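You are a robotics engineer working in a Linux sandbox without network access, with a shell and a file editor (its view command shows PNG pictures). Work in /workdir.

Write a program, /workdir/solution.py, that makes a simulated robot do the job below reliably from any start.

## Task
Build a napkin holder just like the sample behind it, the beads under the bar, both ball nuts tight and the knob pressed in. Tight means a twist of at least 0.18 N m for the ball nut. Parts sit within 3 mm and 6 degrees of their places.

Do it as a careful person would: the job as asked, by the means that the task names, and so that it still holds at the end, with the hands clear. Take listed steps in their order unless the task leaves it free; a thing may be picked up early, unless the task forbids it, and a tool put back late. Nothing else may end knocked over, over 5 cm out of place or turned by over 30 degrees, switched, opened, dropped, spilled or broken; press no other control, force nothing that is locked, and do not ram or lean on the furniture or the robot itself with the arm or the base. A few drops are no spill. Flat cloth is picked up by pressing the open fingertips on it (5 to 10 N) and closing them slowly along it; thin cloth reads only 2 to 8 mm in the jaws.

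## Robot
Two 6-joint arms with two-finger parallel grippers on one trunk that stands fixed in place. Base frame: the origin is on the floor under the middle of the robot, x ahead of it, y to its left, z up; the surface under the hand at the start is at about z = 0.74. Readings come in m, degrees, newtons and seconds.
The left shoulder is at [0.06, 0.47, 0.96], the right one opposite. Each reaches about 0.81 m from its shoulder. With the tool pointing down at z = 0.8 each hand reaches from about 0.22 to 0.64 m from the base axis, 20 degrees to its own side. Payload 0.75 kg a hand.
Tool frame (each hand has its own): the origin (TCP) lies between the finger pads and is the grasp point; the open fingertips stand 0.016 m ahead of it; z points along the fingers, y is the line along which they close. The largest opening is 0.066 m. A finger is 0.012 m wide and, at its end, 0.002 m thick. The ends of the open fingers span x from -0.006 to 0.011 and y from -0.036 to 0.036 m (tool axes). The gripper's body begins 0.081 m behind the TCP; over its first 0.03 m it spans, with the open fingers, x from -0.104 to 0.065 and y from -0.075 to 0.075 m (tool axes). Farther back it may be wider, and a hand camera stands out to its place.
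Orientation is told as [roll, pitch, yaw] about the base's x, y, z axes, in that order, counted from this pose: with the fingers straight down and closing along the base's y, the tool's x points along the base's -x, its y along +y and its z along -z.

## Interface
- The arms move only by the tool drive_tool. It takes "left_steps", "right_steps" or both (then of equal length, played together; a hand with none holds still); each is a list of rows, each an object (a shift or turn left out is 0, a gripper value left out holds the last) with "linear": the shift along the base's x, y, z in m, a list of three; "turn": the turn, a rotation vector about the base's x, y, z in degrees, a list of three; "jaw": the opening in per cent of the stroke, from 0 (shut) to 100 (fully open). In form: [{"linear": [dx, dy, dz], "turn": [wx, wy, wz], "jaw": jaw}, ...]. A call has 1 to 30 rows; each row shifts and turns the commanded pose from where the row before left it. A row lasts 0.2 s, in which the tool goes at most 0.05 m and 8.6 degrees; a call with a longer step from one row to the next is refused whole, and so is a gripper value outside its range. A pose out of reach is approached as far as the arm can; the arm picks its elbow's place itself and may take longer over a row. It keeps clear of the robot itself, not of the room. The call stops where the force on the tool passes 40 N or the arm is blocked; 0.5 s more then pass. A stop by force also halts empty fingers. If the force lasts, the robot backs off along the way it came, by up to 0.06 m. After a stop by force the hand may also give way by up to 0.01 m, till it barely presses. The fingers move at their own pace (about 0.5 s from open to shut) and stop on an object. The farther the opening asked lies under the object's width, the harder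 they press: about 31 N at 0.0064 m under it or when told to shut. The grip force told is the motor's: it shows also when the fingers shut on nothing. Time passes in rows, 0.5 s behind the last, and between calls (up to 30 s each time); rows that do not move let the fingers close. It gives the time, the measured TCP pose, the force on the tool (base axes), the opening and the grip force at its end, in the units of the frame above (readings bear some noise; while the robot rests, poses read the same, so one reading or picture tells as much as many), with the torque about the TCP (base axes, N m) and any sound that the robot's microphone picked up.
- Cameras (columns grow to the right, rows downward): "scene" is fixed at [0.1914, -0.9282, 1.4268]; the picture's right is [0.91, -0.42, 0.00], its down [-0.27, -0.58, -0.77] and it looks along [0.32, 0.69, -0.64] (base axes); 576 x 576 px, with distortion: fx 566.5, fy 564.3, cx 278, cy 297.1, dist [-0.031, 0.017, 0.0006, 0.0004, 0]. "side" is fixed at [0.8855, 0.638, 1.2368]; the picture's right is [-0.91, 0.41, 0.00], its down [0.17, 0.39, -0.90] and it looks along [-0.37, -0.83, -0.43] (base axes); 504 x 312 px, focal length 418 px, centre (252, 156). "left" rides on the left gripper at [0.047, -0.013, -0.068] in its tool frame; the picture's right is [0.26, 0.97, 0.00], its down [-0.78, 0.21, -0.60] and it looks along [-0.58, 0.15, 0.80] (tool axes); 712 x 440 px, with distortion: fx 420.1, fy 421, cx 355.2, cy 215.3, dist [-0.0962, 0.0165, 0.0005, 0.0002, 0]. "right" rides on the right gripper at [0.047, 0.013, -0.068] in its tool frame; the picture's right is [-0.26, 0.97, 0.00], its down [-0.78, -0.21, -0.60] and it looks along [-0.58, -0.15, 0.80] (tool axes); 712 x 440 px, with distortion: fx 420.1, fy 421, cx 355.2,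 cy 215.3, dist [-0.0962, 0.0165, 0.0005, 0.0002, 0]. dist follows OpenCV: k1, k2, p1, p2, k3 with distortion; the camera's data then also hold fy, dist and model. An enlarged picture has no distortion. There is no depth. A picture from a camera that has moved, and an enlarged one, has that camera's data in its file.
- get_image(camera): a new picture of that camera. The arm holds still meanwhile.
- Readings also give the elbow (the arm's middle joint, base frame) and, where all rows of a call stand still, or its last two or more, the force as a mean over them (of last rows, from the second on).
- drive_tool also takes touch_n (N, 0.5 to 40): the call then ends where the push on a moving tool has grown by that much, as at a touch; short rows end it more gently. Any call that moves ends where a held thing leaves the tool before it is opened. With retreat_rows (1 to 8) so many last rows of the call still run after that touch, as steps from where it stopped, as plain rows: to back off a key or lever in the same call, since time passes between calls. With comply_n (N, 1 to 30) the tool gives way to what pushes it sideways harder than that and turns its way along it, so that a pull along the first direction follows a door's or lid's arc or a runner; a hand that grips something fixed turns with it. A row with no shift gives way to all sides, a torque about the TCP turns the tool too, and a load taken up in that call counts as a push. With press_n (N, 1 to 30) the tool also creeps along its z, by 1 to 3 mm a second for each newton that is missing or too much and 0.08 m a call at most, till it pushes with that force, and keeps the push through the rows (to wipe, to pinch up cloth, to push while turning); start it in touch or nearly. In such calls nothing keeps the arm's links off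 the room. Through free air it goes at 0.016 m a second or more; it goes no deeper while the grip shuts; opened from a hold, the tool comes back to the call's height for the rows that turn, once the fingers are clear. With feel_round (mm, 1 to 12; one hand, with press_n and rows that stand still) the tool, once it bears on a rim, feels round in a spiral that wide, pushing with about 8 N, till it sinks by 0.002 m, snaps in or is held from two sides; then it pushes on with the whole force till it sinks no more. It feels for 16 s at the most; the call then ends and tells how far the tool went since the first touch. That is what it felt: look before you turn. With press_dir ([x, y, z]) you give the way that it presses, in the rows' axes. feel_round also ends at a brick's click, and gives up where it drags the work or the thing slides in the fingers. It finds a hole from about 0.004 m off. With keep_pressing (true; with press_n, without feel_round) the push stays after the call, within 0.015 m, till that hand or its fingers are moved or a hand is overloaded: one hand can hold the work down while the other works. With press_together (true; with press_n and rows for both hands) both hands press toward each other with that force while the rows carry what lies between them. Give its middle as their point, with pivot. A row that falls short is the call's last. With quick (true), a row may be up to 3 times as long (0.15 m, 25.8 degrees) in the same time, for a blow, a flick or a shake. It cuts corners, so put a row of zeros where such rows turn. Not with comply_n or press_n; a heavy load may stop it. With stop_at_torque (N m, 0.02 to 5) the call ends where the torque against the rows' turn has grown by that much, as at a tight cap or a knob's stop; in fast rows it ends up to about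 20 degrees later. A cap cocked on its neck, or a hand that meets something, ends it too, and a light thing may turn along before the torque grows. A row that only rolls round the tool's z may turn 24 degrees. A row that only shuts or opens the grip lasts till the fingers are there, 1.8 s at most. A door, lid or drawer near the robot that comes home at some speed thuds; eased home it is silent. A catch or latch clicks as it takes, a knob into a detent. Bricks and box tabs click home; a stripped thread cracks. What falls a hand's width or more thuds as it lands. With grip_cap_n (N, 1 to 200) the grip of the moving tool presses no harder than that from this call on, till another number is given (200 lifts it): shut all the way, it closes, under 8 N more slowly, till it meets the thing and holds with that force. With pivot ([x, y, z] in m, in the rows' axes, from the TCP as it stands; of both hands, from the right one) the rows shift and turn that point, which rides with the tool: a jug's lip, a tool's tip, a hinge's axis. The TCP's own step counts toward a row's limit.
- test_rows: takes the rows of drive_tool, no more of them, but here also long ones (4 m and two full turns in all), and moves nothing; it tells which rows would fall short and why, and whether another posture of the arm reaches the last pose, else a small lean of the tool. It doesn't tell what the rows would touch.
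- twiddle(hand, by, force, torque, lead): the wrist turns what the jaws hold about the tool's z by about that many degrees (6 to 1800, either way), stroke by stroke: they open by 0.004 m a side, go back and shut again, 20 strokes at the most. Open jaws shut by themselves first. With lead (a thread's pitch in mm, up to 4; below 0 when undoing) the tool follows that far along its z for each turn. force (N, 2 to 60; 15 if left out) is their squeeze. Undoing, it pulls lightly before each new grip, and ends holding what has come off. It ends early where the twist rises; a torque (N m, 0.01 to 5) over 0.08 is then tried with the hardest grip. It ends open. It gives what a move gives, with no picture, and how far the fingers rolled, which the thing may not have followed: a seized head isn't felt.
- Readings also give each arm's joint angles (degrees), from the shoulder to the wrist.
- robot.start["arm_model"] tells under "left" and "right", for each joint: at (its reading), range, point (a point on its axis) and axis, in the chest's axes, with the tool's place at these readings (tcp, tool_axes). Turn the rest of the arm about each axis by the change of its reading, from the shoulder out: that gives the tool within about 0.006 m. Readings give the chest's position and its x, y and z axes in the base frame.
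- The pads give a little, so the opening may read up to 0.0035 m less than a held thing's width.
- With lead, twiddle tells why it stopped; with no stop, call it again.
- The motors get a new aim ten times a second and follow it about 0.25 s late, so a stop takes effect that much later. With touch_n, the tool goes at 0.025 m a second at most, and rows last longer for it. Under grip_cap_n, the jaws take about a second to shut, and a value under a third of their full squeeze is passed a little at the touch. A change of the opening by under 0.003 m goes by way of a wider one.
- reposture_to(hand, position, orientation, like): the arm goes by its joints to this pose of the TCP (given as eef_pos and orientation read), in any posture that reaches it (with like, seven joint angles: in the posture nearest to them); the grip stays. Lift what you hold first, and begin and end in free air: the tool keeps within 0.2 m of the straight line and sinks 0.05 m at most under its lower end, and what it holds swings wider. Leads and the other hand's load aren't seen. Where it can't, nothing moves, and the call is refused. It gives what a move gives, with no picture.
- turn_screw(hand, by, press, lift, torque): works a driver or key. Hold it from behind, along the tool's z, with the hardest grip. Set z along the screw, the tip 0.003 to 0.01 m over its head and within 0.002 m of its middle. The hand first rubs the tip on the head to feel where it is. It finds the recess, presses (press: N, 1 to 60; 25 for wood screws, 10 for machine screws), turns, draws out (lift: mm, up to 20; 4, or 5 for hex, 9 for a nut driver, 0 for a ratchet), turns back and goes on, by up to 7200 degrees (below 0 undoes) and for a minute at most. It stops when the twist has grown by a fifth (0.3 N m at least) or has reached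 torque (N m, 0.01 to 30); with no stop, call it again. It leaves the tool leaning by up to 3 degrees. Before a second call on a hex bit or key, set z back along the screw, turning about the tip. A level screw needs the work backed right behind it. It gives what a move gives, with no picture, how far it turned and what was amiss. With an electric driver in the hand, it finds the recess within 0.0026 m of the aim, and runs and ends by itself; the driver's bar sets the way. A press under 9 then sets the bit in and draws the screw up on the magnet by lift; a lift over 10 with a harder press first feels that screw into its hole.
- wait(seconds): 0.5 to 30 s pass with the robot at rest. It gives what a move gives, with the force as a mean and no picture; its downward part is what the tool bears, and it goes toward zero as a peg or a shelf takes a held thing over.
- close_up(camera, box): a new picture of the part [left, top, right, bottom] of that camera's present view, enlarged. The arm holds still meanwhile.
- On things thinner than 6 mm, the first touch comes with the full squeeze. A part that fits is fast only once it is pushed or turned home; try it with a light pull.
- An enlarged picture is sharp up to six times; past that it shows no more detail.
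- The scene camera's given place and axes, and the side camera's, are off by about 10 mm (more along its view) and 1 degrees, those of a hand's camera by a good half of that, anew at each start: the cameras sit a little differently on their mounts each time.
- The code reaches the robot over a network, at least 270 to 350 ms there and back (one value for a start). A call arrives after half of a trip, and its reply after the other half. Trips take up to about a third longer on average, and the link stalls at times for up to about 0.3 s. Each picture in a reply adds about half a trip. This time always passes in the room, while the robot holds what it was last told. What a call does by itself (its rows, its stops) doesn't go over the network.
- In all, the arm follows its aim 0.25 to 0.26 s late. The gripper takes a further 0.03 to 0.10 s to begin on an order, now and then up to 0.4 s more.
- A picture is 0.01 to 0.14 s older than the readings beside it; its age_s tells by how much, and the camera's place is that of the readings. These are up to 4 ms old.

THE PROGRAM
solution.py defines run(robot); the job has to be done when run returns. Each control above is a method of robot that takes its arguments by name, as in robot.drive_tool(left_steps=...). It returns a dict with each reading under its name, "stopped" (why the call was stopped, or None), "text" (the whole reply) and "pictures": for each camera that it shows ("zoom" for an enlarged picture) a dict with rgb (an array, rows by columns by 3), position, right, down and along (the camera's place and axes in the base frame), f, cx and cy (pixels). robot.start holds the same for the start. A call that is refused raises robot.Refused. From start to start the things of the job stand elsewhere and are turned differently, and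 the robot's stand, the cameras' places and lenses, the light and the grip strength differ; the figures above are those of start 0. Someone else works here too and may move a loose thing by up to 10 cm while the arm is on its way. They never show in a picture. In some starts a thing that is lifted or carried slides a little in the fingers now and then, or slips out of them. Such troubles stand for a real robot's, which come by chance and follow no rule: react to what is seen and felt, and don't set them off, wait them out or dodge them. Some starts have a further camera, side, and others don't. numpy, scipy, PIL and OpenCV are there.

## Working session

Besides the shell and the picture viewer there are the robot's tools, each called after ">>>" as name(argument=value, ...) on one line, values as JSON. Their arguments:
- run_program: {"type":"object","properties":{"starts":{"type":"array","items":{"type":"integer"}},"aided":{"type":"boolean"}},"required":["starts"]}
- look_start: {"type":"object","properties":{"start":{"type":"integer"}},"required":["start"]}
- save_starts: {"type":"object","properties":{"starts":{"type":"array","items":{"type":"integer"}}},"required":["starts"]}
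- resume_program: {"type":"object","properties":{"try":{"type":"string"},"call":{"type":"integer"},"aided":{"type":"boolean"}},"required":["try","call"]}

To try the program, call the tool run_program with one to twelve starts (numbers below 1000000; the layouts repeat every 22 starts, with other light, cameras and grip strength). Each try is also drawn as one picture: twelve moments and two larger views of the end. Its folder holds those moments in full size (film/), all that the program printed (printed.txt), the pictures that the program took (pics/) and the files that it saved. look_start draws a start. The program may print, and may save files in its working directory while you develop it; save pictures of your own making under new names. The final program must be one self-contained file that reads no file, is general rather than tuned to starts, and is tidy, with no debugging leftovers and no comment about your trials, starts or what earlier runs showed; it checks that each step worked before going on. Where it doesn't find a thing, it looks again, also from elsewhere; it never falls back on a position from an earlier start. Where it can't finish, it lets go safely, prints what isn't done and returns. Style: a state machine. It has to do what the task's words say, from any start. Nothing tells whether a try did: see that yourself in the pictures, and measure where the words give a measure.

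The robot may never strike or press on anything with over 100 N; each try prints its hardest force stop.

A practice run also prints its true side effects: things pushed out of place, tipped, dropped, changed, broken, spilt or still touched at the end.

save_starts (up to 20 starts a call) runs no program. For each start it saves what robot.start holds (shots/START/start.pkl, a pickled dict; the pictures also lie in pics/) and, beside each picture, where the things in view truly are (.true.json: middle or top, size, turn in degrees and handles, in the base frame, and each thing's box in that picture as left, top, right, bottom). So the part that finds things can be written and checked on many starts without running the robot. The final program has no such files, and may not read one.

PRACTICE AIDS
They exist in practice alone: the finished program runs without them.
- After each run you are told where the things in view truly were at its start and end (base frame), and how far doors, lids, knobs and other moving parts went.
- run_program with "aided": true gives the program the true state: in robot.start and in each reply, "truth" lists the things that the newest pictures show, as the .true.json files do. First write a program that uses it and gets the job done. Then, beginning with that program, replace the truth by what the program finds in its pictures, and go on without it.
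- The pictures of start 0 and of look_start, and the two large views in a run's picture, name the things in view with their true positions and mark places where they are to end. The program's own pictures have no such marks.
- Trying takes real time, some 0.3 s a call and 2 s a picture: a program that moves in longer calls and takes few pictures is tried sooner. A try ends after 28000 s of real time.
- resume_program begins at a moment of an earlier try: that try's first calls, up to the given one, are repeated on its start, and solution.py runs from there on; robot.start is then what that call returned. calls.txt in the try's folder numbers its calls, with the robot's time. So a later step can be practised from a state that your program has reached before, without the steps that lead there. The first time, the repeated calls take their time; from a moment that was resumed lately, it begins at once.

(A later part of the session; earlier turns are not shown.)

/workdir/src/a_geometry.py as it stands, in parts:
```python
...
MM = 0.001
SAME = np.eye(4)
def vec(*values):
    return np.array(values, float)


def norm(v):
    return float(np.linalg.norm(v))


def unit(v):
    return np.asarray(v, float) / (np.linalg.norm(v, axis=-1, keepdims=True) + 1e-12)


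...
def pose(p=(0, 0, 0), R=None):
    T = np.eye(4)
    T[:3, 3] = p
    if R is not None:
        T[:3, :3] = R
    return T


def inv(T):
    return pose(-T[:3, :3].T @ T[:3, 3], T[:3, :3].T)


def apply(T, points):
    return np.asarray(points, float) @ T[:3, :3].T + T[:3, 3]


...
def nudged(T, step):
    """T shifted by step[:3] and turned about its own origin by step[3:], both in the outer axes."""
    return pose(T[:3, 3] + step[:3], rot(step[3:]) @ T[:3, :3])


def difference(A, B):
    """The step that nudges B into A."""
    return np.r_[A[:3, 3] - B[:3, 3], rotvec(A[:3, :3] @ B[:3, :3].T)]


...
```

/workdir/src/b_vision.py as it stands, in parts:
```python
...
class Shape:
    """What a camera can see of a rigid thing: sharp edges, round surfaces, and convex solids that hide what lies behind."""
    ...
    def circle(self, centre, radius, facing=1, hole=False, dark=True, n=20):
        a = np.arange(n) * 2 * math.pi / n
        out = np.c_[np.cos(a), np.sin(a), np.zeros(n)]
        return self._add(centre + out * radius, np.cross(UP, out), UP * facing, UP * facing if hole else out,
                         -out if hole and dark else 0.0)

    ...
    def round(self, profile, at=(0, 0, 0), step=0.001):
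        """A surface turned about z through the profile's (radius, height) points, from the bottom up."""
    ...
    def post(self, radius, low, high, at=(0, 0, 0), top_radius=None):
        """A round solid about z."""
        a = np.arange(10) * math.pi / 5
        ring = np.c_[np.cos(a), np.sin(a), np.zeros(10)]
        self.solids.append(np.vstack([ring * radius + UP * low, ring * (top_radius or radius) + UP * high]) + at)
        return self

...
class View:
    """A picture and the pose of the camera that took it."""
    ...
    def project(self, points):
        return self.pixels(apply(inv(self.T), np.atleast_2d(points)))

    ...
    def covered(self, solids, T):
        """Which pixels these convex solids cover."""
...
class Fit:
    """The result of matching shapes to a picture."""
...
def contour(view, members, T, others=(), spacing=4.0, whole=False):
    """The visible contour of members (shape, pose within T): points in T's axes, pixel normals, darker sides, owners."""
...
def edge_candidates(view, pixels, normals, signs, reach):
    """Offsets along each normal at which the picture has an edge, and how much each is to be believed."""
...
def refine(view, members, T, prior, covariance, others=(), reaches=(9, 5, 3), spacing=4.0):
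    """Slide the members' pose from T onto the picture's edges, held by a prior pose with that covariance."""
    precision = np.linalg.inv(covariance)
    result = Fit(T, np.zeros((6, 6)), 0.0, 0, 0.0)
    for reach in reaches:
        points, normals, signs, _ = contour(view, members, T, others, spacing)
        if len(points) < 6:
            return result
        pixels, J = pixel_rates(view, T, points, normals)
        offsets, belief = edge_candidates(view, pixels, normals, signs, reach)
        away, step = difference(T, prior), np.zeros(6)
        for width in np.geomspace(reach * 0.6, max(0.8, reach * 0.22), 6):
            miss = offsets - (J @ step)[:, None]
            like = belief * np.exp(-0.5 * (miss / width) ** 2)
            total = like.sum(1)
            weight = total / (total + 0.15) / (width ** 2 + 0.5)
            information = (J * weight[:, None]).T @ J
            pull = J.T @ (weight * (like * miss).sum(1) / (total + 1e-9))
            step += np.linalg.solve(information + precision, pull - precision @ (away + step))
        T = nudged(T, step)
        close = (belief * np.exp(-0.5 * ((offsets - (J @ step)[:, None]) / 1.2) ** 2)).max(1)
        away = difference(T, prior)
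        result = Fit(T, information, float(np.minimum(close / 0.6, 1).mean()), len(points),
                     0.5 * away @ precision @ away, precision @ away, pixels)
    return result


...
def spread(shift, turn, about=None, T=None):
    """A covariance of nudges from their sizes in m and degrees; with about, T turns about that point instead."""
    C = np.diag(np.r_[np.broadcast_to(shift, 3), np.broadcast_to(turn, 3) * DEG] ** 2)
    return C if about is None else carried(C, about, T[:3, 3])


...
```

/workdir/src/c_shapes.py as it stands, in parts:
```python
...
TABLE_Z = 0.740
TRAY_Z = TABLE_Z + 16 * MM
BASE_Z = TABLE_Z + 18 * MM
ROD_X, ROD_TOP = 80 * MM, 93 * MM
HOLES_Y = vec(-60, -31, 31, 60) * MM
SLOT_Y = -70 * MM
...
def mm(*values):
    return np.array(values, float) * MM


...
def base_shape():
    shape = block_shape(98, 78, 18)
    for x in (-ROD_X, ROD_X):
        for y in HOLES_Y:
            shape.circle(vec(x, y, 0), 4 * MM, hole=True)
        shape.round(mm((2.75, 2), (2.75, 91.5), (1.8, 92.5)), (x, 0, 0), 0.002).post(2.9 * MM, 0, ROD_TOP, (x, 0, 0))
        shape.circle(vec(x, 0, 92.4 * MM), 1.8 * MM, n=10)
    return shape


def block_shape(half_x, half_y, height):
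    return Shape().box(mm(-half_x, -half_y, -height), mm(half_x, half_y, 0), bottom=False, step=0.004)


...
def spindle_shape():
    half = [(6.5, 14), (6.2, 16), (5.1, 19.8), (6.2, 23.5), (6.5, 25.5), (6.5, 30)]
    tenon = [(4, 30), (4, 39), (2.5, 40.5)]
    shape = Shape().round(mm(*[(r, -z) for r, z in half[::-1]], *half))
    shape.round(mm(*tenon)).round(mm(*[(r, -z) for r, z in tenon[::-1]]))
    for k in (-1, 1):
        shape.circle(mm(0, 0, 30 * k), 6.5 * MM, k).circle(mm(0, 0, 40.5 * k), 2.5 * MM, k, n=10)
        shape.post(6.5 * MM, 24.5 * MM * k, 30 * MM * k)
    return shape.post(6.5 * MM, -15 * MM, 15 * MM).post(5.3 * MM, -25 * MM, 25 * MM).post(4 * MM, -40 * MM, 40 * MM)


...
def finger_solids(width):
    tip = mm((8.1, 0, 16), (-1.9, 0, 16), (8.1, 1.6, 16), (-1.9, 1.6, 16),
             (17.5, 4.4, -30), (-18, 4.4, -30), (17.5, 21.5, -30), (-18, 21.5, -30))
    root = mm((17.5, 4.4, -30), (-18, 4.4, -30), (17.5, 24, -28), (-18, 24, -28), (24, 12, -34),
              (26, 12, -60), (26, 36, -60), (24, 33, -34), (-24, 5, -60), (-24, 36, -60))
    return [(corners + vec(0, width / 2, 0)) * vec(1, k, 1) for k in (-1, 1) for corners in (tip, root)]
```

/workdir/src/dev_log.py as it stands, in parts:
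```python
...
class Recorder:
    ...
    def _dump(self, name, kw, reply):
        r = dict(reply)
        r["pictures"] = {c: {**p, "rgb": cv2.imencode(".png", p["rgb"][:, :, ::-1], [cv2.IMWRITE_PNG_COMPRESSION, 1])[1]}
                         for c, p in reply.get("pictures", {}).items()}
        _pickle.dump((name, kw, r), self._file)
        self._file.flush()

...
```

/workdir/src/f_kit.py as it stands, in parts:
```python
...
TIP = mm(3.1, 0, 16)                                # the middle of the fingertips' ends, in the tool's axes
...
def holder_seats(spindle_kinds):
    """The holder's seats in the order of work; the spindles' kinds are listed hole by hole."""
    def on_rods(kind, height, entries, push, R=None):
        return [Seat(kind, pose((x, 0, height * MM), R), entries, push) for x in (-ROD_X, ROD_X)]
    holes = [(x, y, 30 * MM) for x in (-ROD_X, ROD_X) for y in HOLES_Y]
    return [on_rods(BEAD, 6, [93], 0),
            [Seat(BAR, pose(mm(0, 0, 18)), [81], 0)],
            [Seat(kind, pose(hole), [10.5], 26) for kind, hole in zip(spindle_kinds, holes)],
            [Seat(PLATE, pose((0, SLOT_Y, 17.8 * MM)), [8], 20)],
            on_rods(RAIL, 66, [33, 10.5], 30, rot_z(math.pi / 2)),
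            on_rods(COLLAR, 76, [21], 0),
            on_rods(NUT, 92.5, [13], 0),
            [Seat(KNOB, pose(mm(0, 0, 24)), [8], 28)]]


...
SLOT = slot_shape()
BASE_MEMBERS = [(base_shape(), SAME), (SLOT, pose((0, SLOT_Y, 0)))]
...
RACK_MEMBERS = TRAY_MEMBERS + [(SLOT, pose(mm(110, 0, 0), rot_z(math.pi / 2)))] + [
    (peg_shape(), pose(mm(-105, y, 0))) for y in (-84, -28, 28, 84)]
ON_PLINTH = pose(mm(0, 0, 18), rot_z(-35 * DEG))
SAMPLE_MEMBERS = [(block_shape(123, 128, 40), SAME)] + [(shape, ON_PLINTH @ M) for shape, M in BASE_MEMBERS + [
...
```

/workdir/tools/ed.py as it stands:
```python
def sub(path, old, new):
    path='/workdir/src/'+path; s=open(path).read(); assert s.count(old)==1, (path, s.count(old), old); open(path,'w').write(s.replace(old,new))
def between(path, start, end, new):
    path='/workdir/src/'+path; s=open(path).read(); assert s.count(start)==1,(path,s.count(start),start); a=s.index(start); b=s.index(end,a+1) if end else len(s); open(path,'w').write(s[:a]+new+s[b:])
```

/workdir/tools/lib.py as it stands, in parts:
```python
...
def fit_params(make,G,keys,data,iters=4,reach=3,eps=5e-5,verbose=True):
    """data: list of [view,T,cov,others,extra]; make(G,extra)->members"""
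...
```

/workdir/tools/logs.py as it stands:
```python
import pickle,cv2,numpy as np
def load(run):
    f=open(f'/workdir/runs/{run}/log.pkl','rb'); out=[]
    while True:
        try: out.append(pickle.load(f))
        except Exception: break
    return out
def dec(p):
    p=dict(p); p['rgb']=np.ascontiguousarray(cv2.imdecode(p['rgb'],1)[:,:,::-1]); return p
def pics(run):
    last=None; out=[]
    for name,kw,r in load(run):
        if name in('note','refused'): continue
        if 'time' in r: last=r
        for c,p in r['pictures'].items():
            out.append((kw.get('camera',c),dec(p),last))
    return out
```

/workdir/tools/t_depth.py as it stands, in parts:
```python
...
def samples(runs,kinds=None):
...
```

```bash
cd /workdir/tools; cat lib.py | head -62; cat > t_base.py <<'E'
from lib import *
def base_with(th,rod,slot,hx=98,hy=78):
    shape = block_shape(hx, hy, th)
    for x in (-ROD_X, ROD_X):
        for y in HOLES_Y: shape.circle(vec(x, y, 0), 4 * MM, hole=True)
        shape.round(mm((2.75, 2), (2.75, rod-1.5), (1.8, rod-.5)), (x, 0, 0), 0.002).post(2.9 * MM, 0, rod*MM, (x, 0, 0))
        shape.circle(vec(x, 0, (rod-.6) * MM), 1.8 * MM, n=10)
    return [(shape,SAME),(SLOT,pose((0,SLOT_Y,(slot-11.8)*MM)))]
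V=[]
for run in ('018_start13','018_start21','018_start28','018_start40'):
    n=0
    for name,kw,r in load(run):
        if name not in('note','refused','start'):
            n+=1; cur=list(r['pictures'].values())[0] if r.get('pictures') else None
        elif name=='note' and kw=='view' and n<24:
            v=View(dec(cur)); v.T=inv(r[2])@r[1]; v.blind=cv2.dilate(v.covered(finger_solids(r[3]),SAME).astype(np.uint8),np.ones((7,7),np.uint8))>0; v.T=r[1]
            T=dict(r[4])['base']
            if len(contour(v,BASE_MEMBERS,T)[0])>300: V.append((v,T))
print(len(V))
def score(m):
    s=[];dz=[]
    for v,T in V:
        f=refine(v,m,T,T,spread(0.004,1.5),(),(5,3,3,3),3.0)
        p,nn,sg,_=contour(v,m,f.T,(),3.0); px=v.project(apply(f.T,p)); o,b=edge_candidates(v,px,nn,sg,3)
        s.append((b*np.exp(-.5*(o/.5)**2)).max(1).mean()); dz.append((f.T-T)[2,3]*1e3)
    return '%.3f dz %.1f'%(np.mean(s),np.mean(dz))
for a in [(18,93,11.8),(17,93,11.8),(19,93,11.8),(20,93,11.8),(20,91,11.8),(18,91,11.8),(18,92,11.8),(18,94,11.8),(18,93,11),(18,93,12.5),(18,93,11.8,97.5,78),(18,93,11.8,98.5,78),(18,93,11.8,98,77.5),(18,93,11.8,98,78.5)]: print(a,score(base_with(*a)))
E
python3 t_base.py
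```

```text
import sys,time,os
sys.path.insert(0,'/workdir/tools')
from logs import *; from mont import mont
for _f in sorted(os.listdir('/workdir/src')):
    if _f[1]=='_' and _f.endswith('.py'): exec(compile(open('/workdir/src/'+_f).read(),_f,'exec'))
exec(open('/workdir/src/dev_log.py').read())
U6=np.array([1e3,1e3,1e3,1/DEG,1/DEG,1/DEG])
def draw(view,members,T,others=(),im=None,col=(0,255,0),sc=2,gamma=0.6):
    if im is None:
        im=cv2.resize(view.rgb[:,:,::-1],None,fx=sc,fy=sc,interpolation=cv2.INTER_CUBIC); im=np.ascontiguousarray((255*(im/255.)**gamma).astype(np.uint8))
    P,N,s,o=contour(view,members,T,others,3.0)
    if len(P):
        for p in view.project(apply(T,P)): cv2.circle(im,tuple(np.round(((p+.5)*sc-.5)*16).astype(int).tolist()),int(10*max(1,sc/2)),col,-1,cv2.LINE_AA,4)
    return im
def reading(r,h): return pose(r[h+'_eef_pos'],Rotation.from_euler('xyz',r[h+'_orientation'],degrees=True).as_matrix()@TOOL_DOWN)
from scipy.spatial import cKDTree
def dense(view,members,T):
    eye=apply(inv(T),view.T[:3,3]); Ps=[];Ns=[]
    for sh,M in members:
        P,N,_=sh.outline(apply(inv(M),eye)); Ps.append(apply(M,P)); Ns.append(N@M[:3,:3].T)
    P=np.vstack(Ps); N=unit(((np.vstack(Ns)@T[:3,:3].T)@view.T[:3,:3])[:,:2])
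    return view.project(apply(T,P)),N
def fit_params(make,G,keys,data,iters=4,reach=3,eps=5e-5,verbose=True):
    """data: list of [view,T,cov,others,extra]; make(G,extra)->members"""
    G=dict(G)
    for it in range(iters):
        A=np.eye(len(keys))/0.003**2; b=np.zeros(len(keys)); sup=[]
        cache={}
        for d in data:
            view,T,cov,others,ex=d
            key=repr(ex)
            if key not in cache: cache[key]=(make(G,ex),[make({**G,k:G[k]+eps},ex) for k in keys])
            mem,alts=cache[key]
            f=refine(view,mem,T,T,cov,others,(reach,3),3.0); d[1]=T=f.T; sup.append(f.support)
            P,N,S,_=contour(view,mem,T,others,3.0)
            if len(P)<6: continue
            px,J=pixel_rates(view,T,P,N); off,bel=edge_candidates(view,px,N,S,reach)
            like=bel*np.exp(-.5*(off/(reach*.5))**2); tot=like.sum(1); w=tot/(tot+.15); r=(like*off).sum(1)/(tot+1e-9)
            Jg=[]
            for m in alts:
                q,n=dense(view,m,T)
                i=cKDTree(np.c_[q,n*6]).query(np.c_[px,N*6])[1]
                dd=((q[i]-px)*n[i]).sum(1); dd[np.abs(dd)>1.5]=0
                Jg.append(dd/eps)
            Jg=np.array(Jg).T
            Hpp=(J*w[:,None]).T@J+np.linalg.inv(cov); Hpg=(J*w[:,None]).T@Jg
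            A+=(Jg*w[:,None]).T@Jg-Hpg.T@np.linalg.solve(Hpp,Hpg)
            b+=Jg.T@(w*r)-Hpg.T@np.linalg.solve(Hpp,J.T@(w*r))
        x=np.linalg.solve(A,b)
        for k,v in zip(keys,x): G[k]+=v
        if verbose and it in(0,iters-1): print('sup %.3f'%np.mean(sup),' '.join('%s=%.2f'%(k,G[k]*1e3) for k in keys))
    return G
def darkmask(v):
    return cv2.dilate((cv2.morphologyEx(((v.smooth.max(2)<45)&(np.ptp(v.smooth,axis=2)<9)).astype(np.uint8),cv2.MORPH_OPEN,np.ones((15,15)))),np.ones((7,7)))>0
def topview(v,z,x0,x1,y0,y1,res):
    xs=np.arange(x1,x0,-res); ys=np.arange(y1,y0,-res)
    X,Y=np.meshgrid(xs,ys,indexing='ij')
    px=v.project(np.c_[X.ravel(),Y.ravel(),np.full(X.size,z)]).reshape(*X.shape,2).astype(np.float32)
    return cv2.remap(v.rgb[:,:,::-1].copy(),px[...,0],px[...,1],cv2.INTER_CUBIC)
def rawview(f):
    import json
    j=json.load(open(f+'.json')); j['rgb']=cv2.imread(f+'.png')[:,:,::-1]; return View(j)
24
(18, 93, 11.8) 0.715 dz 0.4
(17, 93, 11.8) 0.716 dz 0.4
(19, 93, 11.8) 0.715 dz 0.4
(20, 93, 11.8) 0.715 dz 0.4
(20, 91, 11.8) 0.711 dz 0.8
(18, 91, 11.8) 0.711 dz 0.8
(18, 92, 11.8) 0.721 dz 0.6
(18, 94, 11.8) 0.702 dz 0.3
(18, 93, 11) 0.698 dz 0.6
(18, 93, 12.5) 0.689 dz 0.2
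(18, 93, 11.8, 97.5, 78) 0.688 dz 0.8
(18, 93, 11.8, 98.5, 78) 0.683 dz 0.0
(18, 93, 11.8, 98, 77.5) 0.671 dz 0.8
(18, 93, 11.8, 98, 78.5) 0.689 dz 0.0
```

```bash
cd /workdir/tools; python3 - <<'E'
from ed import sub
sub('c_shapes.py','BASE_Z = TABLE_Z + 18 * MM','BASE_Z = TABLE_Z + 20 * MM')
sub('c_shapes.py','80 * MM, 93 * MM','80 * MM, 91.5 * MM')
sub('c_shapes.py','block_shape(98, 78, 18)','block_shape(98, 78, 20)')
sub('c_shapes.py','(2.75, 91.5), (1.8, 92.5)','(2.75, 90.5), (1.8, 91.5)')
sub('c_shapes.py','vec(x, 0, 92.4 * MM)','vec(x, 0, ROD_TOP)')
sub('f_kit.py','ON_PLINTH = pose(mm(0, 0, 18)','ON_PLINTH = pose(mm(0, 0, 20)')
sub('f_kit.py','6, [93], 0','6, [91.5], 0')
sub('f_kit.py','[81], 0','[79.5], 0')
sub('f_kit.py','[33, 10.5]','[31.5, 10.5]')
sub('f_kit.py','76, [21], 0','76, [19.5], 0')
sub('f_kit.py','92.5, [13], 0','92.5, [11.5], 0')
E
cat > t_sp2.py <<'E'
from t_depth import *
def mk(G,ex):
    g={k:v*1e3 for k,v in G.items()}
    half = [(g['r'], g['z1']), (g['r']-.3, g['z1']+2), (g['n'], g['zn']), (g['r2']-.3, g['z2']-2), (g['r2'], g['z2']), (g['r2'], g['sh'])]
    tenon = [(g['t'], g['sh']), (g['t'], g['ch']), (g['e'], 40.5)]
    shape = Shape().round(mm(*[(r, -z) for r, z in half[::-1]], *half))
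    shape.round(mm(*tenon)).round(mm(*[(r, -z) for r, z in tenon[::-1]]))
    for k in (-1, 1):
        shape.circle(mm(0, 0, g['sh'] * k), g['r2'] * MM, k).circle(mm(0, 0, 40.5 * k), g['e'] * MM, k, n=10)
        shape.post(g['r2'] * MM, 24.5 * MM * k, g['sh'] * MM * k)
    return [(shape.post(g['r'] * MM, -15 * MM, 15 * MM).post(5.1 * MM, -25 * MM, 25 * MM).post(g['t'] * MM, -40 * MM, 40 * MM),SAME)]
G={k:v*1e-3 for k,v in dict(r=6.5,r2=6.5,z1=14,n=5.1,zn=19.8,z2=25.5,sh=30,t=4,ch=39,e=2.5).items()}
data=[]
for run,n,v,kind,T0,note in samples(['018_start13','018_start21','018_start28','018_start40'],['dark spindle','pale spindle']):
    held=norm(apply(inv(note[2]),apply(T0,mm(0,0,35)))-TIP)<0.012 or norm(apply(inv(note[2]),apply(T0,mm(0,0,-35)))-TIP)<0.012
    others=[(sh,Tf@M,-0.001) for nm,Tf in note[4] if nm in('base','rack') for sh,M in dict(base=BASE_MEMBERS,rack=RACK_MEMBERS)[nm]]
    data.append([v,T0,spread(0.003,2),others,held])
print(len(data),sum(d[4] for d in data))
for sel in (0,1,None):
    D=[list(d) for d in data if sel is None or d[4]==sel][:40]
    G2=fit_params(mk,G,['r','r2','z1','n','zn','z2','t','ch','e'],D,iters=7)
E
python3 t_sp2.py
```

```text
54 25
sup 0.857 r=6.30 r2=6.46 z1=13.88 n=5.04 zn=19.61 z2=25.74 t=3.86 ch=39.12 e=2.58
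sup 0.875 r=6.16 r2=6.32 z1=13.86 n=4.81 zn=19.11 z2=25.85 t=3.76 ch=38.99 e=2.53
sup 0.885 r=6.41 r2=6.45 z1=13.37 n=4.98 zn=19.53 z2=25.31 t=3.93 ch=38.99 e=2.61
sup 0.899 r=6.37 r2=6.40 z1=13.07 n=4.91 zn=19.21 z2=25.11 t=4.08 ch=39.02 e=2.58
sup 0.863 r=6.38 r2=6.45 z1=13.49 n=4.99 zn=19.56 z2=25.52 t=3.84 ch=39.11 e=2.59
sup 0.880 r=6.28 r2=6.37 z1=13.34 n=4.86 zn=19.29 z2=25.40 t=3.78 ch=39.16 e=2.56
```

```bash
cd /workdir/tools; python3 t_calls.py 018_start13 126 130 x | cut -c1-220;  python3 t_calls.py 018_start13 201 205 x | cut -c1-220; python3 t_calls.py 018_start21 51 55 x | cut -c1-220; grep -v "stored\|search\|\] go \|STATE\|look\|settle\|refind" ../runs/018_start28/out.txt | sed -n '/^\[242/,$p' | cut -c1-150
```

```text
126 r 8 cmd [0.5 0.4 1.5] [0. 0. 0.] got [1.  0.6 2.2] q [38.9 35.4 74.3 -1.4 53.6 11.2] F [1.8 1.  2.6] w17.0 t261.1 
     ["right joints allow a turn about the tool's z of: [160.0, -180.0]"]
127 r 5 cmd [ -0.    0.  -11.5] [0. 0. 0.] got [ 0.4  0.6 -6.8] q [38.9 35.8 75.1 -1.4 52.  11.2] F [-0.9  0.1  6.2] w17.0 t262.9 
     ["right joints allow a turn about the tool's z of: [160.0, -180.0]"]
128 r 3 cmd [-0.  0. -5.] [0. 0. 0.] got [ 2.3  1.  -0.1] q [38.9 35.9 75.1 -1.6 51.3 11.2] F [-2.1 -2.9  8.9] w17.0 t264.4 
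     ["right joints allow a turn about the tool's z of: [160.0, -180.0]"]
129 r 1 cmd [0. 0. 0.] [0 0 0] got [ -5.6  -6.1 -87.8] q [38.3 41.6 84.1 -0.2 33.8 10.2] F [3.5 3.6 1.3] w16.8 t277.4 
     ["right joints allow a turn about the tool's z of: [160.0, -180.0]", 'the right tool went since the first touch: [-0.0059, -0.0061, -0.0875]']
130 r 2 cmd [-0.   0.  -4.7] [0. 0. 0.] got [-0.1 -0.3 -3.2] q [38.3 41.9 84.2 -0.2 33.4 10.2] F [0.8 0.3 2.1] w16.8 t278.7 
     ["right joints allow a turn about the tool's z of: [160.0, -180.0]"]
201 l 8 cmd [-1.1  0.5 -1.5] [0. 0. 0.] got [-1.7  1.3 -2.3] q [ 60.2  51.6  55.8  30.9  39.5 -47.9] F [ 0.4 -1.3  1.1] w6.6 t420.1 
     ["left joints allow a turn about the tool's z of: [120.0, -220.0]"]
202 l 5 cmd [ -0.   -0.1 -11.1] [0. 0. 0.] got [ 0.3 -1.4 -5.7] q [ 60.2  52.1  56.1  31.9  38.3 -49.1] F [-0.2  1.   3.3] w6.6 t421.9 
     ["left joints allow a turn about the tool's z of: [120.0, -220.0]"]
203 l 3 cmd [-0. -0. -5.] [0. 0. 0.] got [ 0.6 -1.6  0. ] q [ 60.2  52.2  56.2  32.7  37.6 -49.7] F [ 0.1 -1.4  6. ] w6.7 t423.4 
     ["left joints allow a turn about the tool's z of: [120.0, -220.0]"]
204 l 1 cmd [0. 0. 0.] [0 0 0] got [-0.6  1.1 -1. ] q [ 60.4  51.5  58.   32.8  35.7 -49.5] F [ 1.2 -3.9  8.1] w6.7 t440.5 
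     ["left joints allow a turn about the tool's z of: [120.0, -220.0]", 'the left tool went since the first touch: [-0.0006, 0.0012, -0.0008]']
205 l 6 cmd [ 0.1  0.2 20. ] [0. 0. 0.] got [ 0.9  7.7 -0.8] q [ 59.9  51.3  57.5  31.3  38.8 -49. ] F [-0.1 -1.   0.2] w6.3 t442.5 
     ["left joints allow a turn about the tool's z of: [120.0, -220.0]"]
51 r 8 cmd [-0.1 -0.5  0.2] [0. 0. 0.] got [-0.6 -1.3  0.6] q [  36.1   28.6   90.9   27.1   73.6 -124.1] F [0.3 0.7 1. ] w17.6 t108.2 
     ["right joints allow a turn about the tool's z of: [300.0, -50.0]"]
52 r 5 cmd [ -0.2  -0.1 -11.2] [0. 0. 0.] got [-0.4 -0.2 -6.6] q [  36.1   29.1   91.5   27.4   72.5 -124.8] F [-1.3 -3.   7.8] w17.6 t110.0 
     ["right joints allow a turn about the tool's z of: [300.0, -50.0]"]
53 r 3 cmd [-0.1 -0.  -5. ] [0. 0. 0.] got [ 0.1  1.  -0.3] q [  36.    29.2   91.5   27.8   72.4 -125.2] F [-0.5 -5.7 15.6] w17.6 t111.4 
     ["right joints allow a turn about the tool's z of: [300.0, -50.0]"]
54 r 1 cmd [0. 0. 0.] [0 0 0] got [  1.5   2.1 -14.9] q [  36.1   31.3   91.1   28.    71.3 -126.4] F [0.7 0.2 1.1] w17.6 t118.8 stopped in row 1 (right hand): it sank and bears again, or is held from two sides; the comm
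     ["right joints allow a turn about the tool's z of: [300.0, -40.0]", 'the right tool went since the first touch: [0.0017, 0.0023, -0.015]', 'stopped in row 1 (right hand): it sank and bears again, or is held from two
55 r 13 cmd [ -1.4  -0.3 -77.2] [0. 0. 0.] got [ -0.6   0.1 -71.8] q [  36.2   39.2   93.1   30.2   62.  -131.6] F [-0.1 -0.7  1.8] w14.7 t122.2 
     ["right joints allow a turn about the tool's z of: [300.0, -40.0]"]
[242] MOVE dark spindle left 4.0/4.9 True [0.37 0.21 0.78] [ 0.33 -0.16  0.79]
[248] down [ 1.29 -0.33  0.57 -0.15 -0.26  0.36] [1.3 0.3 1.8]
[249] grip 6.5 23.5 [ 0.87 -0.3   1.32 -0.33 -0.07  0.4 ] [ 2.4 -2.2  7.3]
[253] hold dark spindle [(0.0, 0), (0.0, 0)] [-1.09  0.24 -1.39 -0.09 -2.18 -0.07]
[255] hold dark spindle [(0.82, 6)] [-1.61  0.14 -1.32 -0.06 -2.92 -0.03]
[260] sink [ 1.62 -0.26 -0.89] [-1.2  1.1  3.8]
[261] sink [ 3.17 -1.25 -1.33] [ 0.  -0.2  4.2]
[262]   ! left stopped in row 1 (left hand): it sank and bears again, or is held from two sides; the commanded pose is now the measured one {'the left
[262] feel [  4.75  -3.11 -11.37] [-0.2  0.   1.5] ['the left tool went since the first touch: [0.0019, -0.001, -0.0101]', 'stopped in row 1 (left han
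[262] in [ 4.75 -3.11 -0.87 -1.43 -0.42 -0.27] [-0.2  0.   1.5]
[262] before [ 325.56 -149.08  832.33]
[263] push 26 [ 323.48 -147.74  831.81] [-0.3 -2.2 15.9]
[264] eased [ 324.13 -148.62  832.78] [-0.5  2.8  0.8]
[267] inspect dark spindle 0.96 0.96/37 [ 0.31 -0.32 -0.4   0.39  0.01 -0.  ]
[267] CHECK dark spindle -0.4
[267] MOVE pale spindle left 3.6/4.2 True [0.44 0.2  0.79] [ 0.36 -0.15  0.79]
[275] down [ 1.15  0.01  0.02 -0.08 -0.28 -0.06] [ 0.6 -0.8  1.2]
[276] grip 6.8 23.4 [ 1.02  0.06 -0.04 -0.11 -0.25 -0.02] [ 0.  -0.4  2.4]
[279] hold pale spindle [(0.95, 78)] [ 1.75  0.96  0.22 -0.47  2.88  0.32]
[281] hold pale spindle [(0.89, 78)] [ 0.53 -0.03  0.03  0.12  1.75 -0.13]
[286] sink [ 1.08 -0.65 -0.75] [0.1 0.4 2.5]
[287] sink [ 2.45 -1.96 -1.43] [0.2 0.2 2.9]
[288]   ! left stopped in row 1 (left hand): it sank and bears again, or is held from two sides; the commanded pose is now the measured one {'the left
[288] feel [  3.19  -3.73 -11.14] [-0.3  1.7  1.3] ['the left tool went since the first touch: [-0.0005, 0.0004, -0.0096]', 'stopped in row 1 (left ha
[288] in [ 3.19 -3.73 -0.64 -2.15 -1.12  0.21] [-0.3  1.7  1.3]
[288] before [ 355.26 -144.5   836.65]
[289] push 26 [ 354.18 -142.19  836.15] [ 2.  -2.7 16. ]
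[290] eased [ 354.71 -142.7   836.86] [0.  1.1 0.4]
[293] inspect pale spindle 0.57 0.92/70 [ 0.22 -0.25  0.21  0.38  0.4   0.  ]
[293] CHECK pale spindle 0.2
[293] MOVE pale spindle right 3.7/4.4 True [0.37 0.15 0.79] [ 0.42 -0.14  0.79]
[300] down [-0.93 -0.15 -0.58  0.06  0.27 -0.14] [1.1 0.8 2.1]
[301] grip 6.6 23.3 [-1.75  0.65 -0.23  0.18  0.28 -0.14] [-1.1 -4.7  4.6]
[304] hold pale spindle [(0.96, 90)] [-3.41 -0.52  3.28  0.   -5.44 -0.11]
[306] hold pale spindle [(0.95, 94)] [-0.52 -0.04  0.39 -0.23 -1.08  0.16]
[310] sink [ 0.1   0.06 -0.44] [1.7 0.2 3.2]
[311] sink [ 1.1   2.32 -0.17] [ 0.4 -1.   7.6]
[312]   ! right None {'the right tool went since the first touch': [-0.0063, 0.0081, -0.0004]} [-5.6 -3.3  7.1] w 6.3
[312] feel [-6.04 10.69 -0.82] [-5.6 -3.3  7.1] ['the right tool went since the first touch: [-0.0063, 0.0081, -0.0004]']
[314] hold pale spindle [(0.99, 82)] [ 4.    0.04 -3.32  0.05  7.62 -0.09]
[316] hold pale spindle [(0.97, 82)] [ 0.7   0.11 -0.6  -0.11  1.29  0.1 ]
[321] sink [ 0.41  1.22 -0.05] [ 0.5 -0.4  4.1]
[322] sink [ 0.49  2.92 -0.36] [ 0.7 -1.   8.9]
[323]   ! right None {'the right tool went since the first touch': [-0.0094, 0.0032, -0.0063]} [0.9 0.1 2. ] w 6.9
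[323] feel [-8.93  6.34 -6.32] [0.9 0.1 2. ] ['the right tool went since the first touch: [-0.0094, 0.0032, -0.0063]']
[324] in [-8.58  6.08  0.48  0.61 -0.53  0.25] [1.2 0.5 4.7]
[324] before [ 413.57 -137.39  836.89]
[325] push 26 [ 413.21 -136.42  836.58] [ 1.1  0.7 21.8]
[326] eased [ 412.24 -136.85  836.6 ] [-1.3 -0.5  3. ]
[329] inspect pale spindle 0.88 0.88/82 [-0.21  0.09  0.01 -0.44 -0.25 -0.  ]
[329] CHECK pale spindle 0.0
[329] MOVE dark spindle left 0.0/4.0 False [0.43 0.15 0.78] [0.33 0.01 0.79]
[336] down [-0.1   0.05 -0.42  0.06  0.05 -0.04] [ 0.9 -1.1  1.8]
[337] grip 11.5 24.2 [-0.2  -0.32 -0.55 -0.04  0.07  0.03] [ 1.2 -2.3  3. ]
[338] TROUBLE the fingers did not close on the dark spindle
```

```bash
cd /workdir; cat src/h_finding.py | sed -n 28,108p; sed -n 93,122p src/b_vision.py; ls runs/*/pics | grep -i "zoom\|side" | sort | uniq -c | sort -rn | head -5; python3 - <<'E'
import json,cv2,glob
for s in (0,6,3,9,12):
    f=f'/workdir/shots/{s}/pics/000_side'
    try: j=json.load(open(f+'.true.json'))
    except Exception as e: print(s,'none'); continue
    print(s,[(t['name'],t['box']) for t in j['things'] if t['name']=='name plate'])
E
```

```text
def share(view, tint, size):
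    """For each pixel, how much of the square of that many pixels around it has the tint."""
    return cv2.blur(view.tinted(tint).astype(np.float32), (size, size))


def within(view, pixels):
    """What the view shows inside the outline of these pixels."""
    mask = np.zeros(view.blind.shape, np.uint8)
    if len(pixels) > 2:
        cv2.fillConvexPoly(mask, cv2.convexHull(np.round(pixels).astype(np.int32)), 1)
    return cv2.erode(mask, np.ones((3, 3), np.uint8)) > view.blind


def spot_fixture(views, fixture, members, corners, taken):
    """The best fit of a fixture between two corners that lies on none of the fixtures taken, or None."""
    coarse = overhead(views, corners[0] - mm(150, 150, 0), corners[1] + mm(150, 150, 0), 0.003)
    if fixture.tint is TEAL:
        gate = share(coarse, TEAL, 25) > 0.02
    else:
        gate = share(coarse, fixture.tint, 35) > 0.35
    for other in taken:
        gate &= ~coarse.covered(other.members[0][0].solids, other.T)
    poses = [pose((0, 0, fixture.level), R) for R in turns(4, 180)]
    fits = []
    for _, pixel, index in sweep(coarse, members, poses, gate, 5):
        T = pose(coarse.on_level(pixel, fixture.level)[0], poses[index][:3, :3])
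        if all(norm((T - fit.T)[:2, 3]) > 0.02 for fit in fits):
            fine = overhead(views, *around(T[:3, 3], 0.23), 0.0015)
            both = [locate(fine, members, T @ pose(R=R), spread((0.005, 0.005, 0.004), (0.7, 0.7, 2))) for R in HALF_TURNS[:2]]
            fits.append(max(both, key=lambda fit: fit.merit))
            if fits[-1].support > 0.8:
                break
    return max((fit for fit in fits if fit.support > 0.6 and fit.count > 100), key=lambda fit: fit.merit, default=None)


def match_part(view, world, part, T, doubt, wide=True):
    """Fit a part near T; the fit's worth joins how well its edges and its colour agree."""
    fit = locate(view, part.members, T, doubt, world.screens(view, T, part.kind.length / 2 + 0.01, part), wide)
    inside = within(view, fit.pixels)
    colour = view.tinted(part.kind.tint)[inside].sum() / (inside.sum() + 1)
    fit.worth = fit.support * min(1.0, 0.4 + colour) * min(1.0, 0.5 + fit.count / 50) - 0.008 * fit.cost
    return fit


def identify(view, world, relief, part, pixel, turned):
    """The best fit of a loose part whose middle is seen near the pixel, turned about as the pose turned tells."""
    kind, guesses, fits = part.kind, [], []
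    for level, shift in itertools.product((TABLE_Z, TRAY_Z), JITTER):
        T = relief.lay(kind, pose(view.on_level(pixel, level + turned[2, 3])[0] + shift, turned[:3, :3]))
        T = pose(view.on_level(pixel, T[2, 3])[0], T[:3, :3])
        if all(abs(T[2, 3] - other[2, 3]) > 0.003 or norm(difference(T, other)[3:]) > 5 * DEG for other in guesses):
            guesses.append(T)
    for T in guesses:
        tilt = 0.3 if np.abs(T[2, :3]).max() > 0.9999 else 4
        fit = match_part(view, world, part, T, spread((0.003, 0.003, 0.001), (tilt, tilt, 2 if kind.length > 0.05 else 8)),
                         kind.length > 0.1)
        rest = min((abs(relief.lay(kind, shifted(fit.T, shift / 2))[2, 3] - fit.T[2, 3]) for shift in JITTER))
        fit.worth -= min(0.3, 20 * max(rest - 0.003, 0))
        fits.append(fit)
    return max(fits, key=lambda fit: fit.worth)


def spot_part(view, world, part, rests, most, zone):
    """The fits of a loose part in an overhead view, the best first: away from all known parts, and where zone is true."""
    kind = part.kind
    solids = [(thing, apply(thing.T @ M, corners)) for thing in world.things(part) for shape, M in thing.members
              for corners in shape.solids]
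    known = view.covered([c for thing, c in solids if isinstance(thing, Part) or c[:, 2].max() > TABLE_Z + 0.035], SAME)
    free = view.tinted(kind.tint) & (cv2.dilate(known.astype(np.uint8), np.ones((5, 5), np.uint8)) == 0)
    gate = cv2.dilate((cv2.blur(free.astype(np.float32), (5, 5)) > 0.6).astype(np.uint8), np.ones((11, 11), np.uint8)) > known
    v, u = np.mgrid[4:view.height:8, 4:view.width:8]
    gate &= np.kron(zone(view.on_level(np.c_[u.ravel(), v.ravel()], TABLE_Z + 0.01)).reshape(u.shape), np.ones((8, 8), bool))
    poses = kind.resting(rests)
    places = sweep(view, part.members, [shifted(T, UP * (TABLE_Z + 0.008)) for T in poses], gate, most)
    relief = Relief(world.things(part)) if places else None
    fits = [identify(view, world, relief, part, pixel, poses[index]) for _, pixel, index in places]
    for fit in fits:
        inside = within(view, fit.pixels)
        fit.worth -= known[inside].sum() / (inside.sum() + 1) / 2
    return sorted(fits, key=lambda fit: -fit.worth)
    def outline(self, eye):
        """Points on the contours seen from eye, the normals across them, and whether the darker side is known."""
        P, tangent, first, second = self.edges.transpose(1, 0, 2)
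        look = unit(eye - P)
        front = np.maximum((first * look).sum(1), (second * look).sum(1)) > 0.08
        across = unit(np.cross(tangent, look))
        points, normals, signs = [P[front]], [across[front]], [-np.sign((across * self.darker).sum(1))[front]]
        for at, rows in self.rounds:
            e = eye - at
            r, z, nr, nz = rows.T
            c = (nr * r + nz * (z - e[2])) / (nr * norm(e[:2]) + 1e-9)
            seen = np.abs(c) < 1
            for side in (-1, 1):
                a = math.atan2(e[1], e[0]) + side * np.arccos(c[seen])
                out = np.c_[np.cos(a), np.sin(a), np.zeros(len(a))]
                points.append(at + out * r[seen, None] + np.outer(z[seen], UP))
                normals.append(out * nr[seen, None] + np.outer(nz[seen], UP))
        for centre, radius, low, high in self.balls:
            d = eye - centre
            u = unit(np.cross(d, vec(0.31, 0.53, 0.79)))
            a = np.arange(64) * math.pi / 32
            s = radius / norm(d)
            out = (np.outer(np.cos(a), u) + np.outer(np.sin(a), np.cross(unit(d), u))) * math.sqrt(max(0, 1 - s * s)) + unit(d) * s
            on = centre + out * radius
            keep = (on[:, 2] > low) & (on[:, 2] < high)
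            points.append(on[keep])
            normals.append(out[keep])
        points, normals = np.vstack(points), np.vstack(normals)
        return points, normals, np.r_[signs[0], np.zeros(len(points) - len(signs[0]))]

     55 000_side.png
     55 000_side.json
     13 008_zoom.png
     13 008_zoom.json
     13 007_zoom.png
0 [('name plate', [250, 232, 271, 265])]
6 [('name plate', [274, 243, 301, 277])]
3 [('name plate', [228, 130, 240, 143])]
9 [('name plate', [239, 230, 251, 265])]
12 [('name plate', [231, 200, 239, 229])]
```

```bash
cd /workdir/tools; python3 - <<'E'
from ed import sub
sub('b_vision.py','''        across = unit(np.cross(tangent, look))
''','''        across = unit(np.cross(tangent, look))
        across *= np.where((across * (first + second)).sum(1) < 0, -1, 1)[:, None]
''')
sub('b_vision.py','''held by a prior pose with that covariance."""
    precision = np.linalg.inv(covariance)
''','''held by a prior pose with that covariance.

    Blur makes dark things look thin and pale ones fat, so a swelling of the whole outline is fitted along with the pose."""
    precision = block_diag(np.linalg.inv(covariance), 1 / 0.6 ** 2)
''')
sub('b_vision.py','''        away, step = difference(T, prior), np.zeros(6)
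''','''        J, away, step = np.c_[J, np.ones(len(J))], np.r_[difference(T, prior), 0], np.zeros(7)
''')
sub('b_vision.py','''        T = nudged(T, step)
        close''','''        T = nudged(T, step[:6])
        close''')
sub('b_vision.py','''        away = difference(T, prior)
        result = Fit(T, information, float(np.minimum(close / 0.6, 1).mean()), len(points),
                     0.5 * away @ precision @ away, precision @ away, pixels)''','''        away = np.r_[difference(T, prior), step[6]]
        information -= np.outer(information[6], information[6]) / (information[6, 6] + precision[6, 6])
        result = Fit(T, information[:6, :6], float(np.minimum(close / 0.6, 1).mean()), len(points),
                     0.5 * away @ precision @ away, (precision @ away)[:6], pixels)''')
sub('c_shapes.py','''    half = [(6.5, 14), (6.2, 16), (5.1, 19.8), (6.2, 23.5), (6.5, 25.5), (6.5, 30)]''','''    half = [(6.45, 13.3), (6.15, 15.3), (5, 19.4), (6.15, 23.4), (6.5, 25.4), (6.5, 30)]''')
E
head -30 ../src/a_geometry.py; python3 - <<'E'
import cv2,numpy as np
ims=[]
for s,b in ((0,(250,232,271,265)),(6,(274,243,301,277)),(9,(239,230,251,265))):
    im=cv2.imread(f'/workdir/shots/{s}/pics/000_side.png'); cx,cy=(b[0]+b[2])//2,(b[1]+b[3])//2
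    ims.append(cv2.resize(im[cy-28:cy+28,cx-28:cx+28],None,fx=7,fy=7,interpolation=cv2.INTER_CUBIC))
cv2.imwrite('/workdir/view/out.png',np.hstack(ims))
E
```

```text
import copy
import functools
import itertools
import math

import cv2
import numpy as np
from scipy.optimize import linprog
from scipy.spatial import ConvexHull, cKDTree
from scipy.spatial.transform import Rotation

cv2.setNumThreads(1)

# ---------------------------------------------------------------- rigid motions

UP = np.array([0.0, 0.0, 1.0])
TOOL_DOWN = np.diag([-1.0, 1.0, -1.0])
DEG = math.pi / 180
MM = 0.001
SAME = np.eye(4)


def vec(*values):
    return np.array(values, float)


def norm(v):
    return float(np.linalg.norm(v))
```

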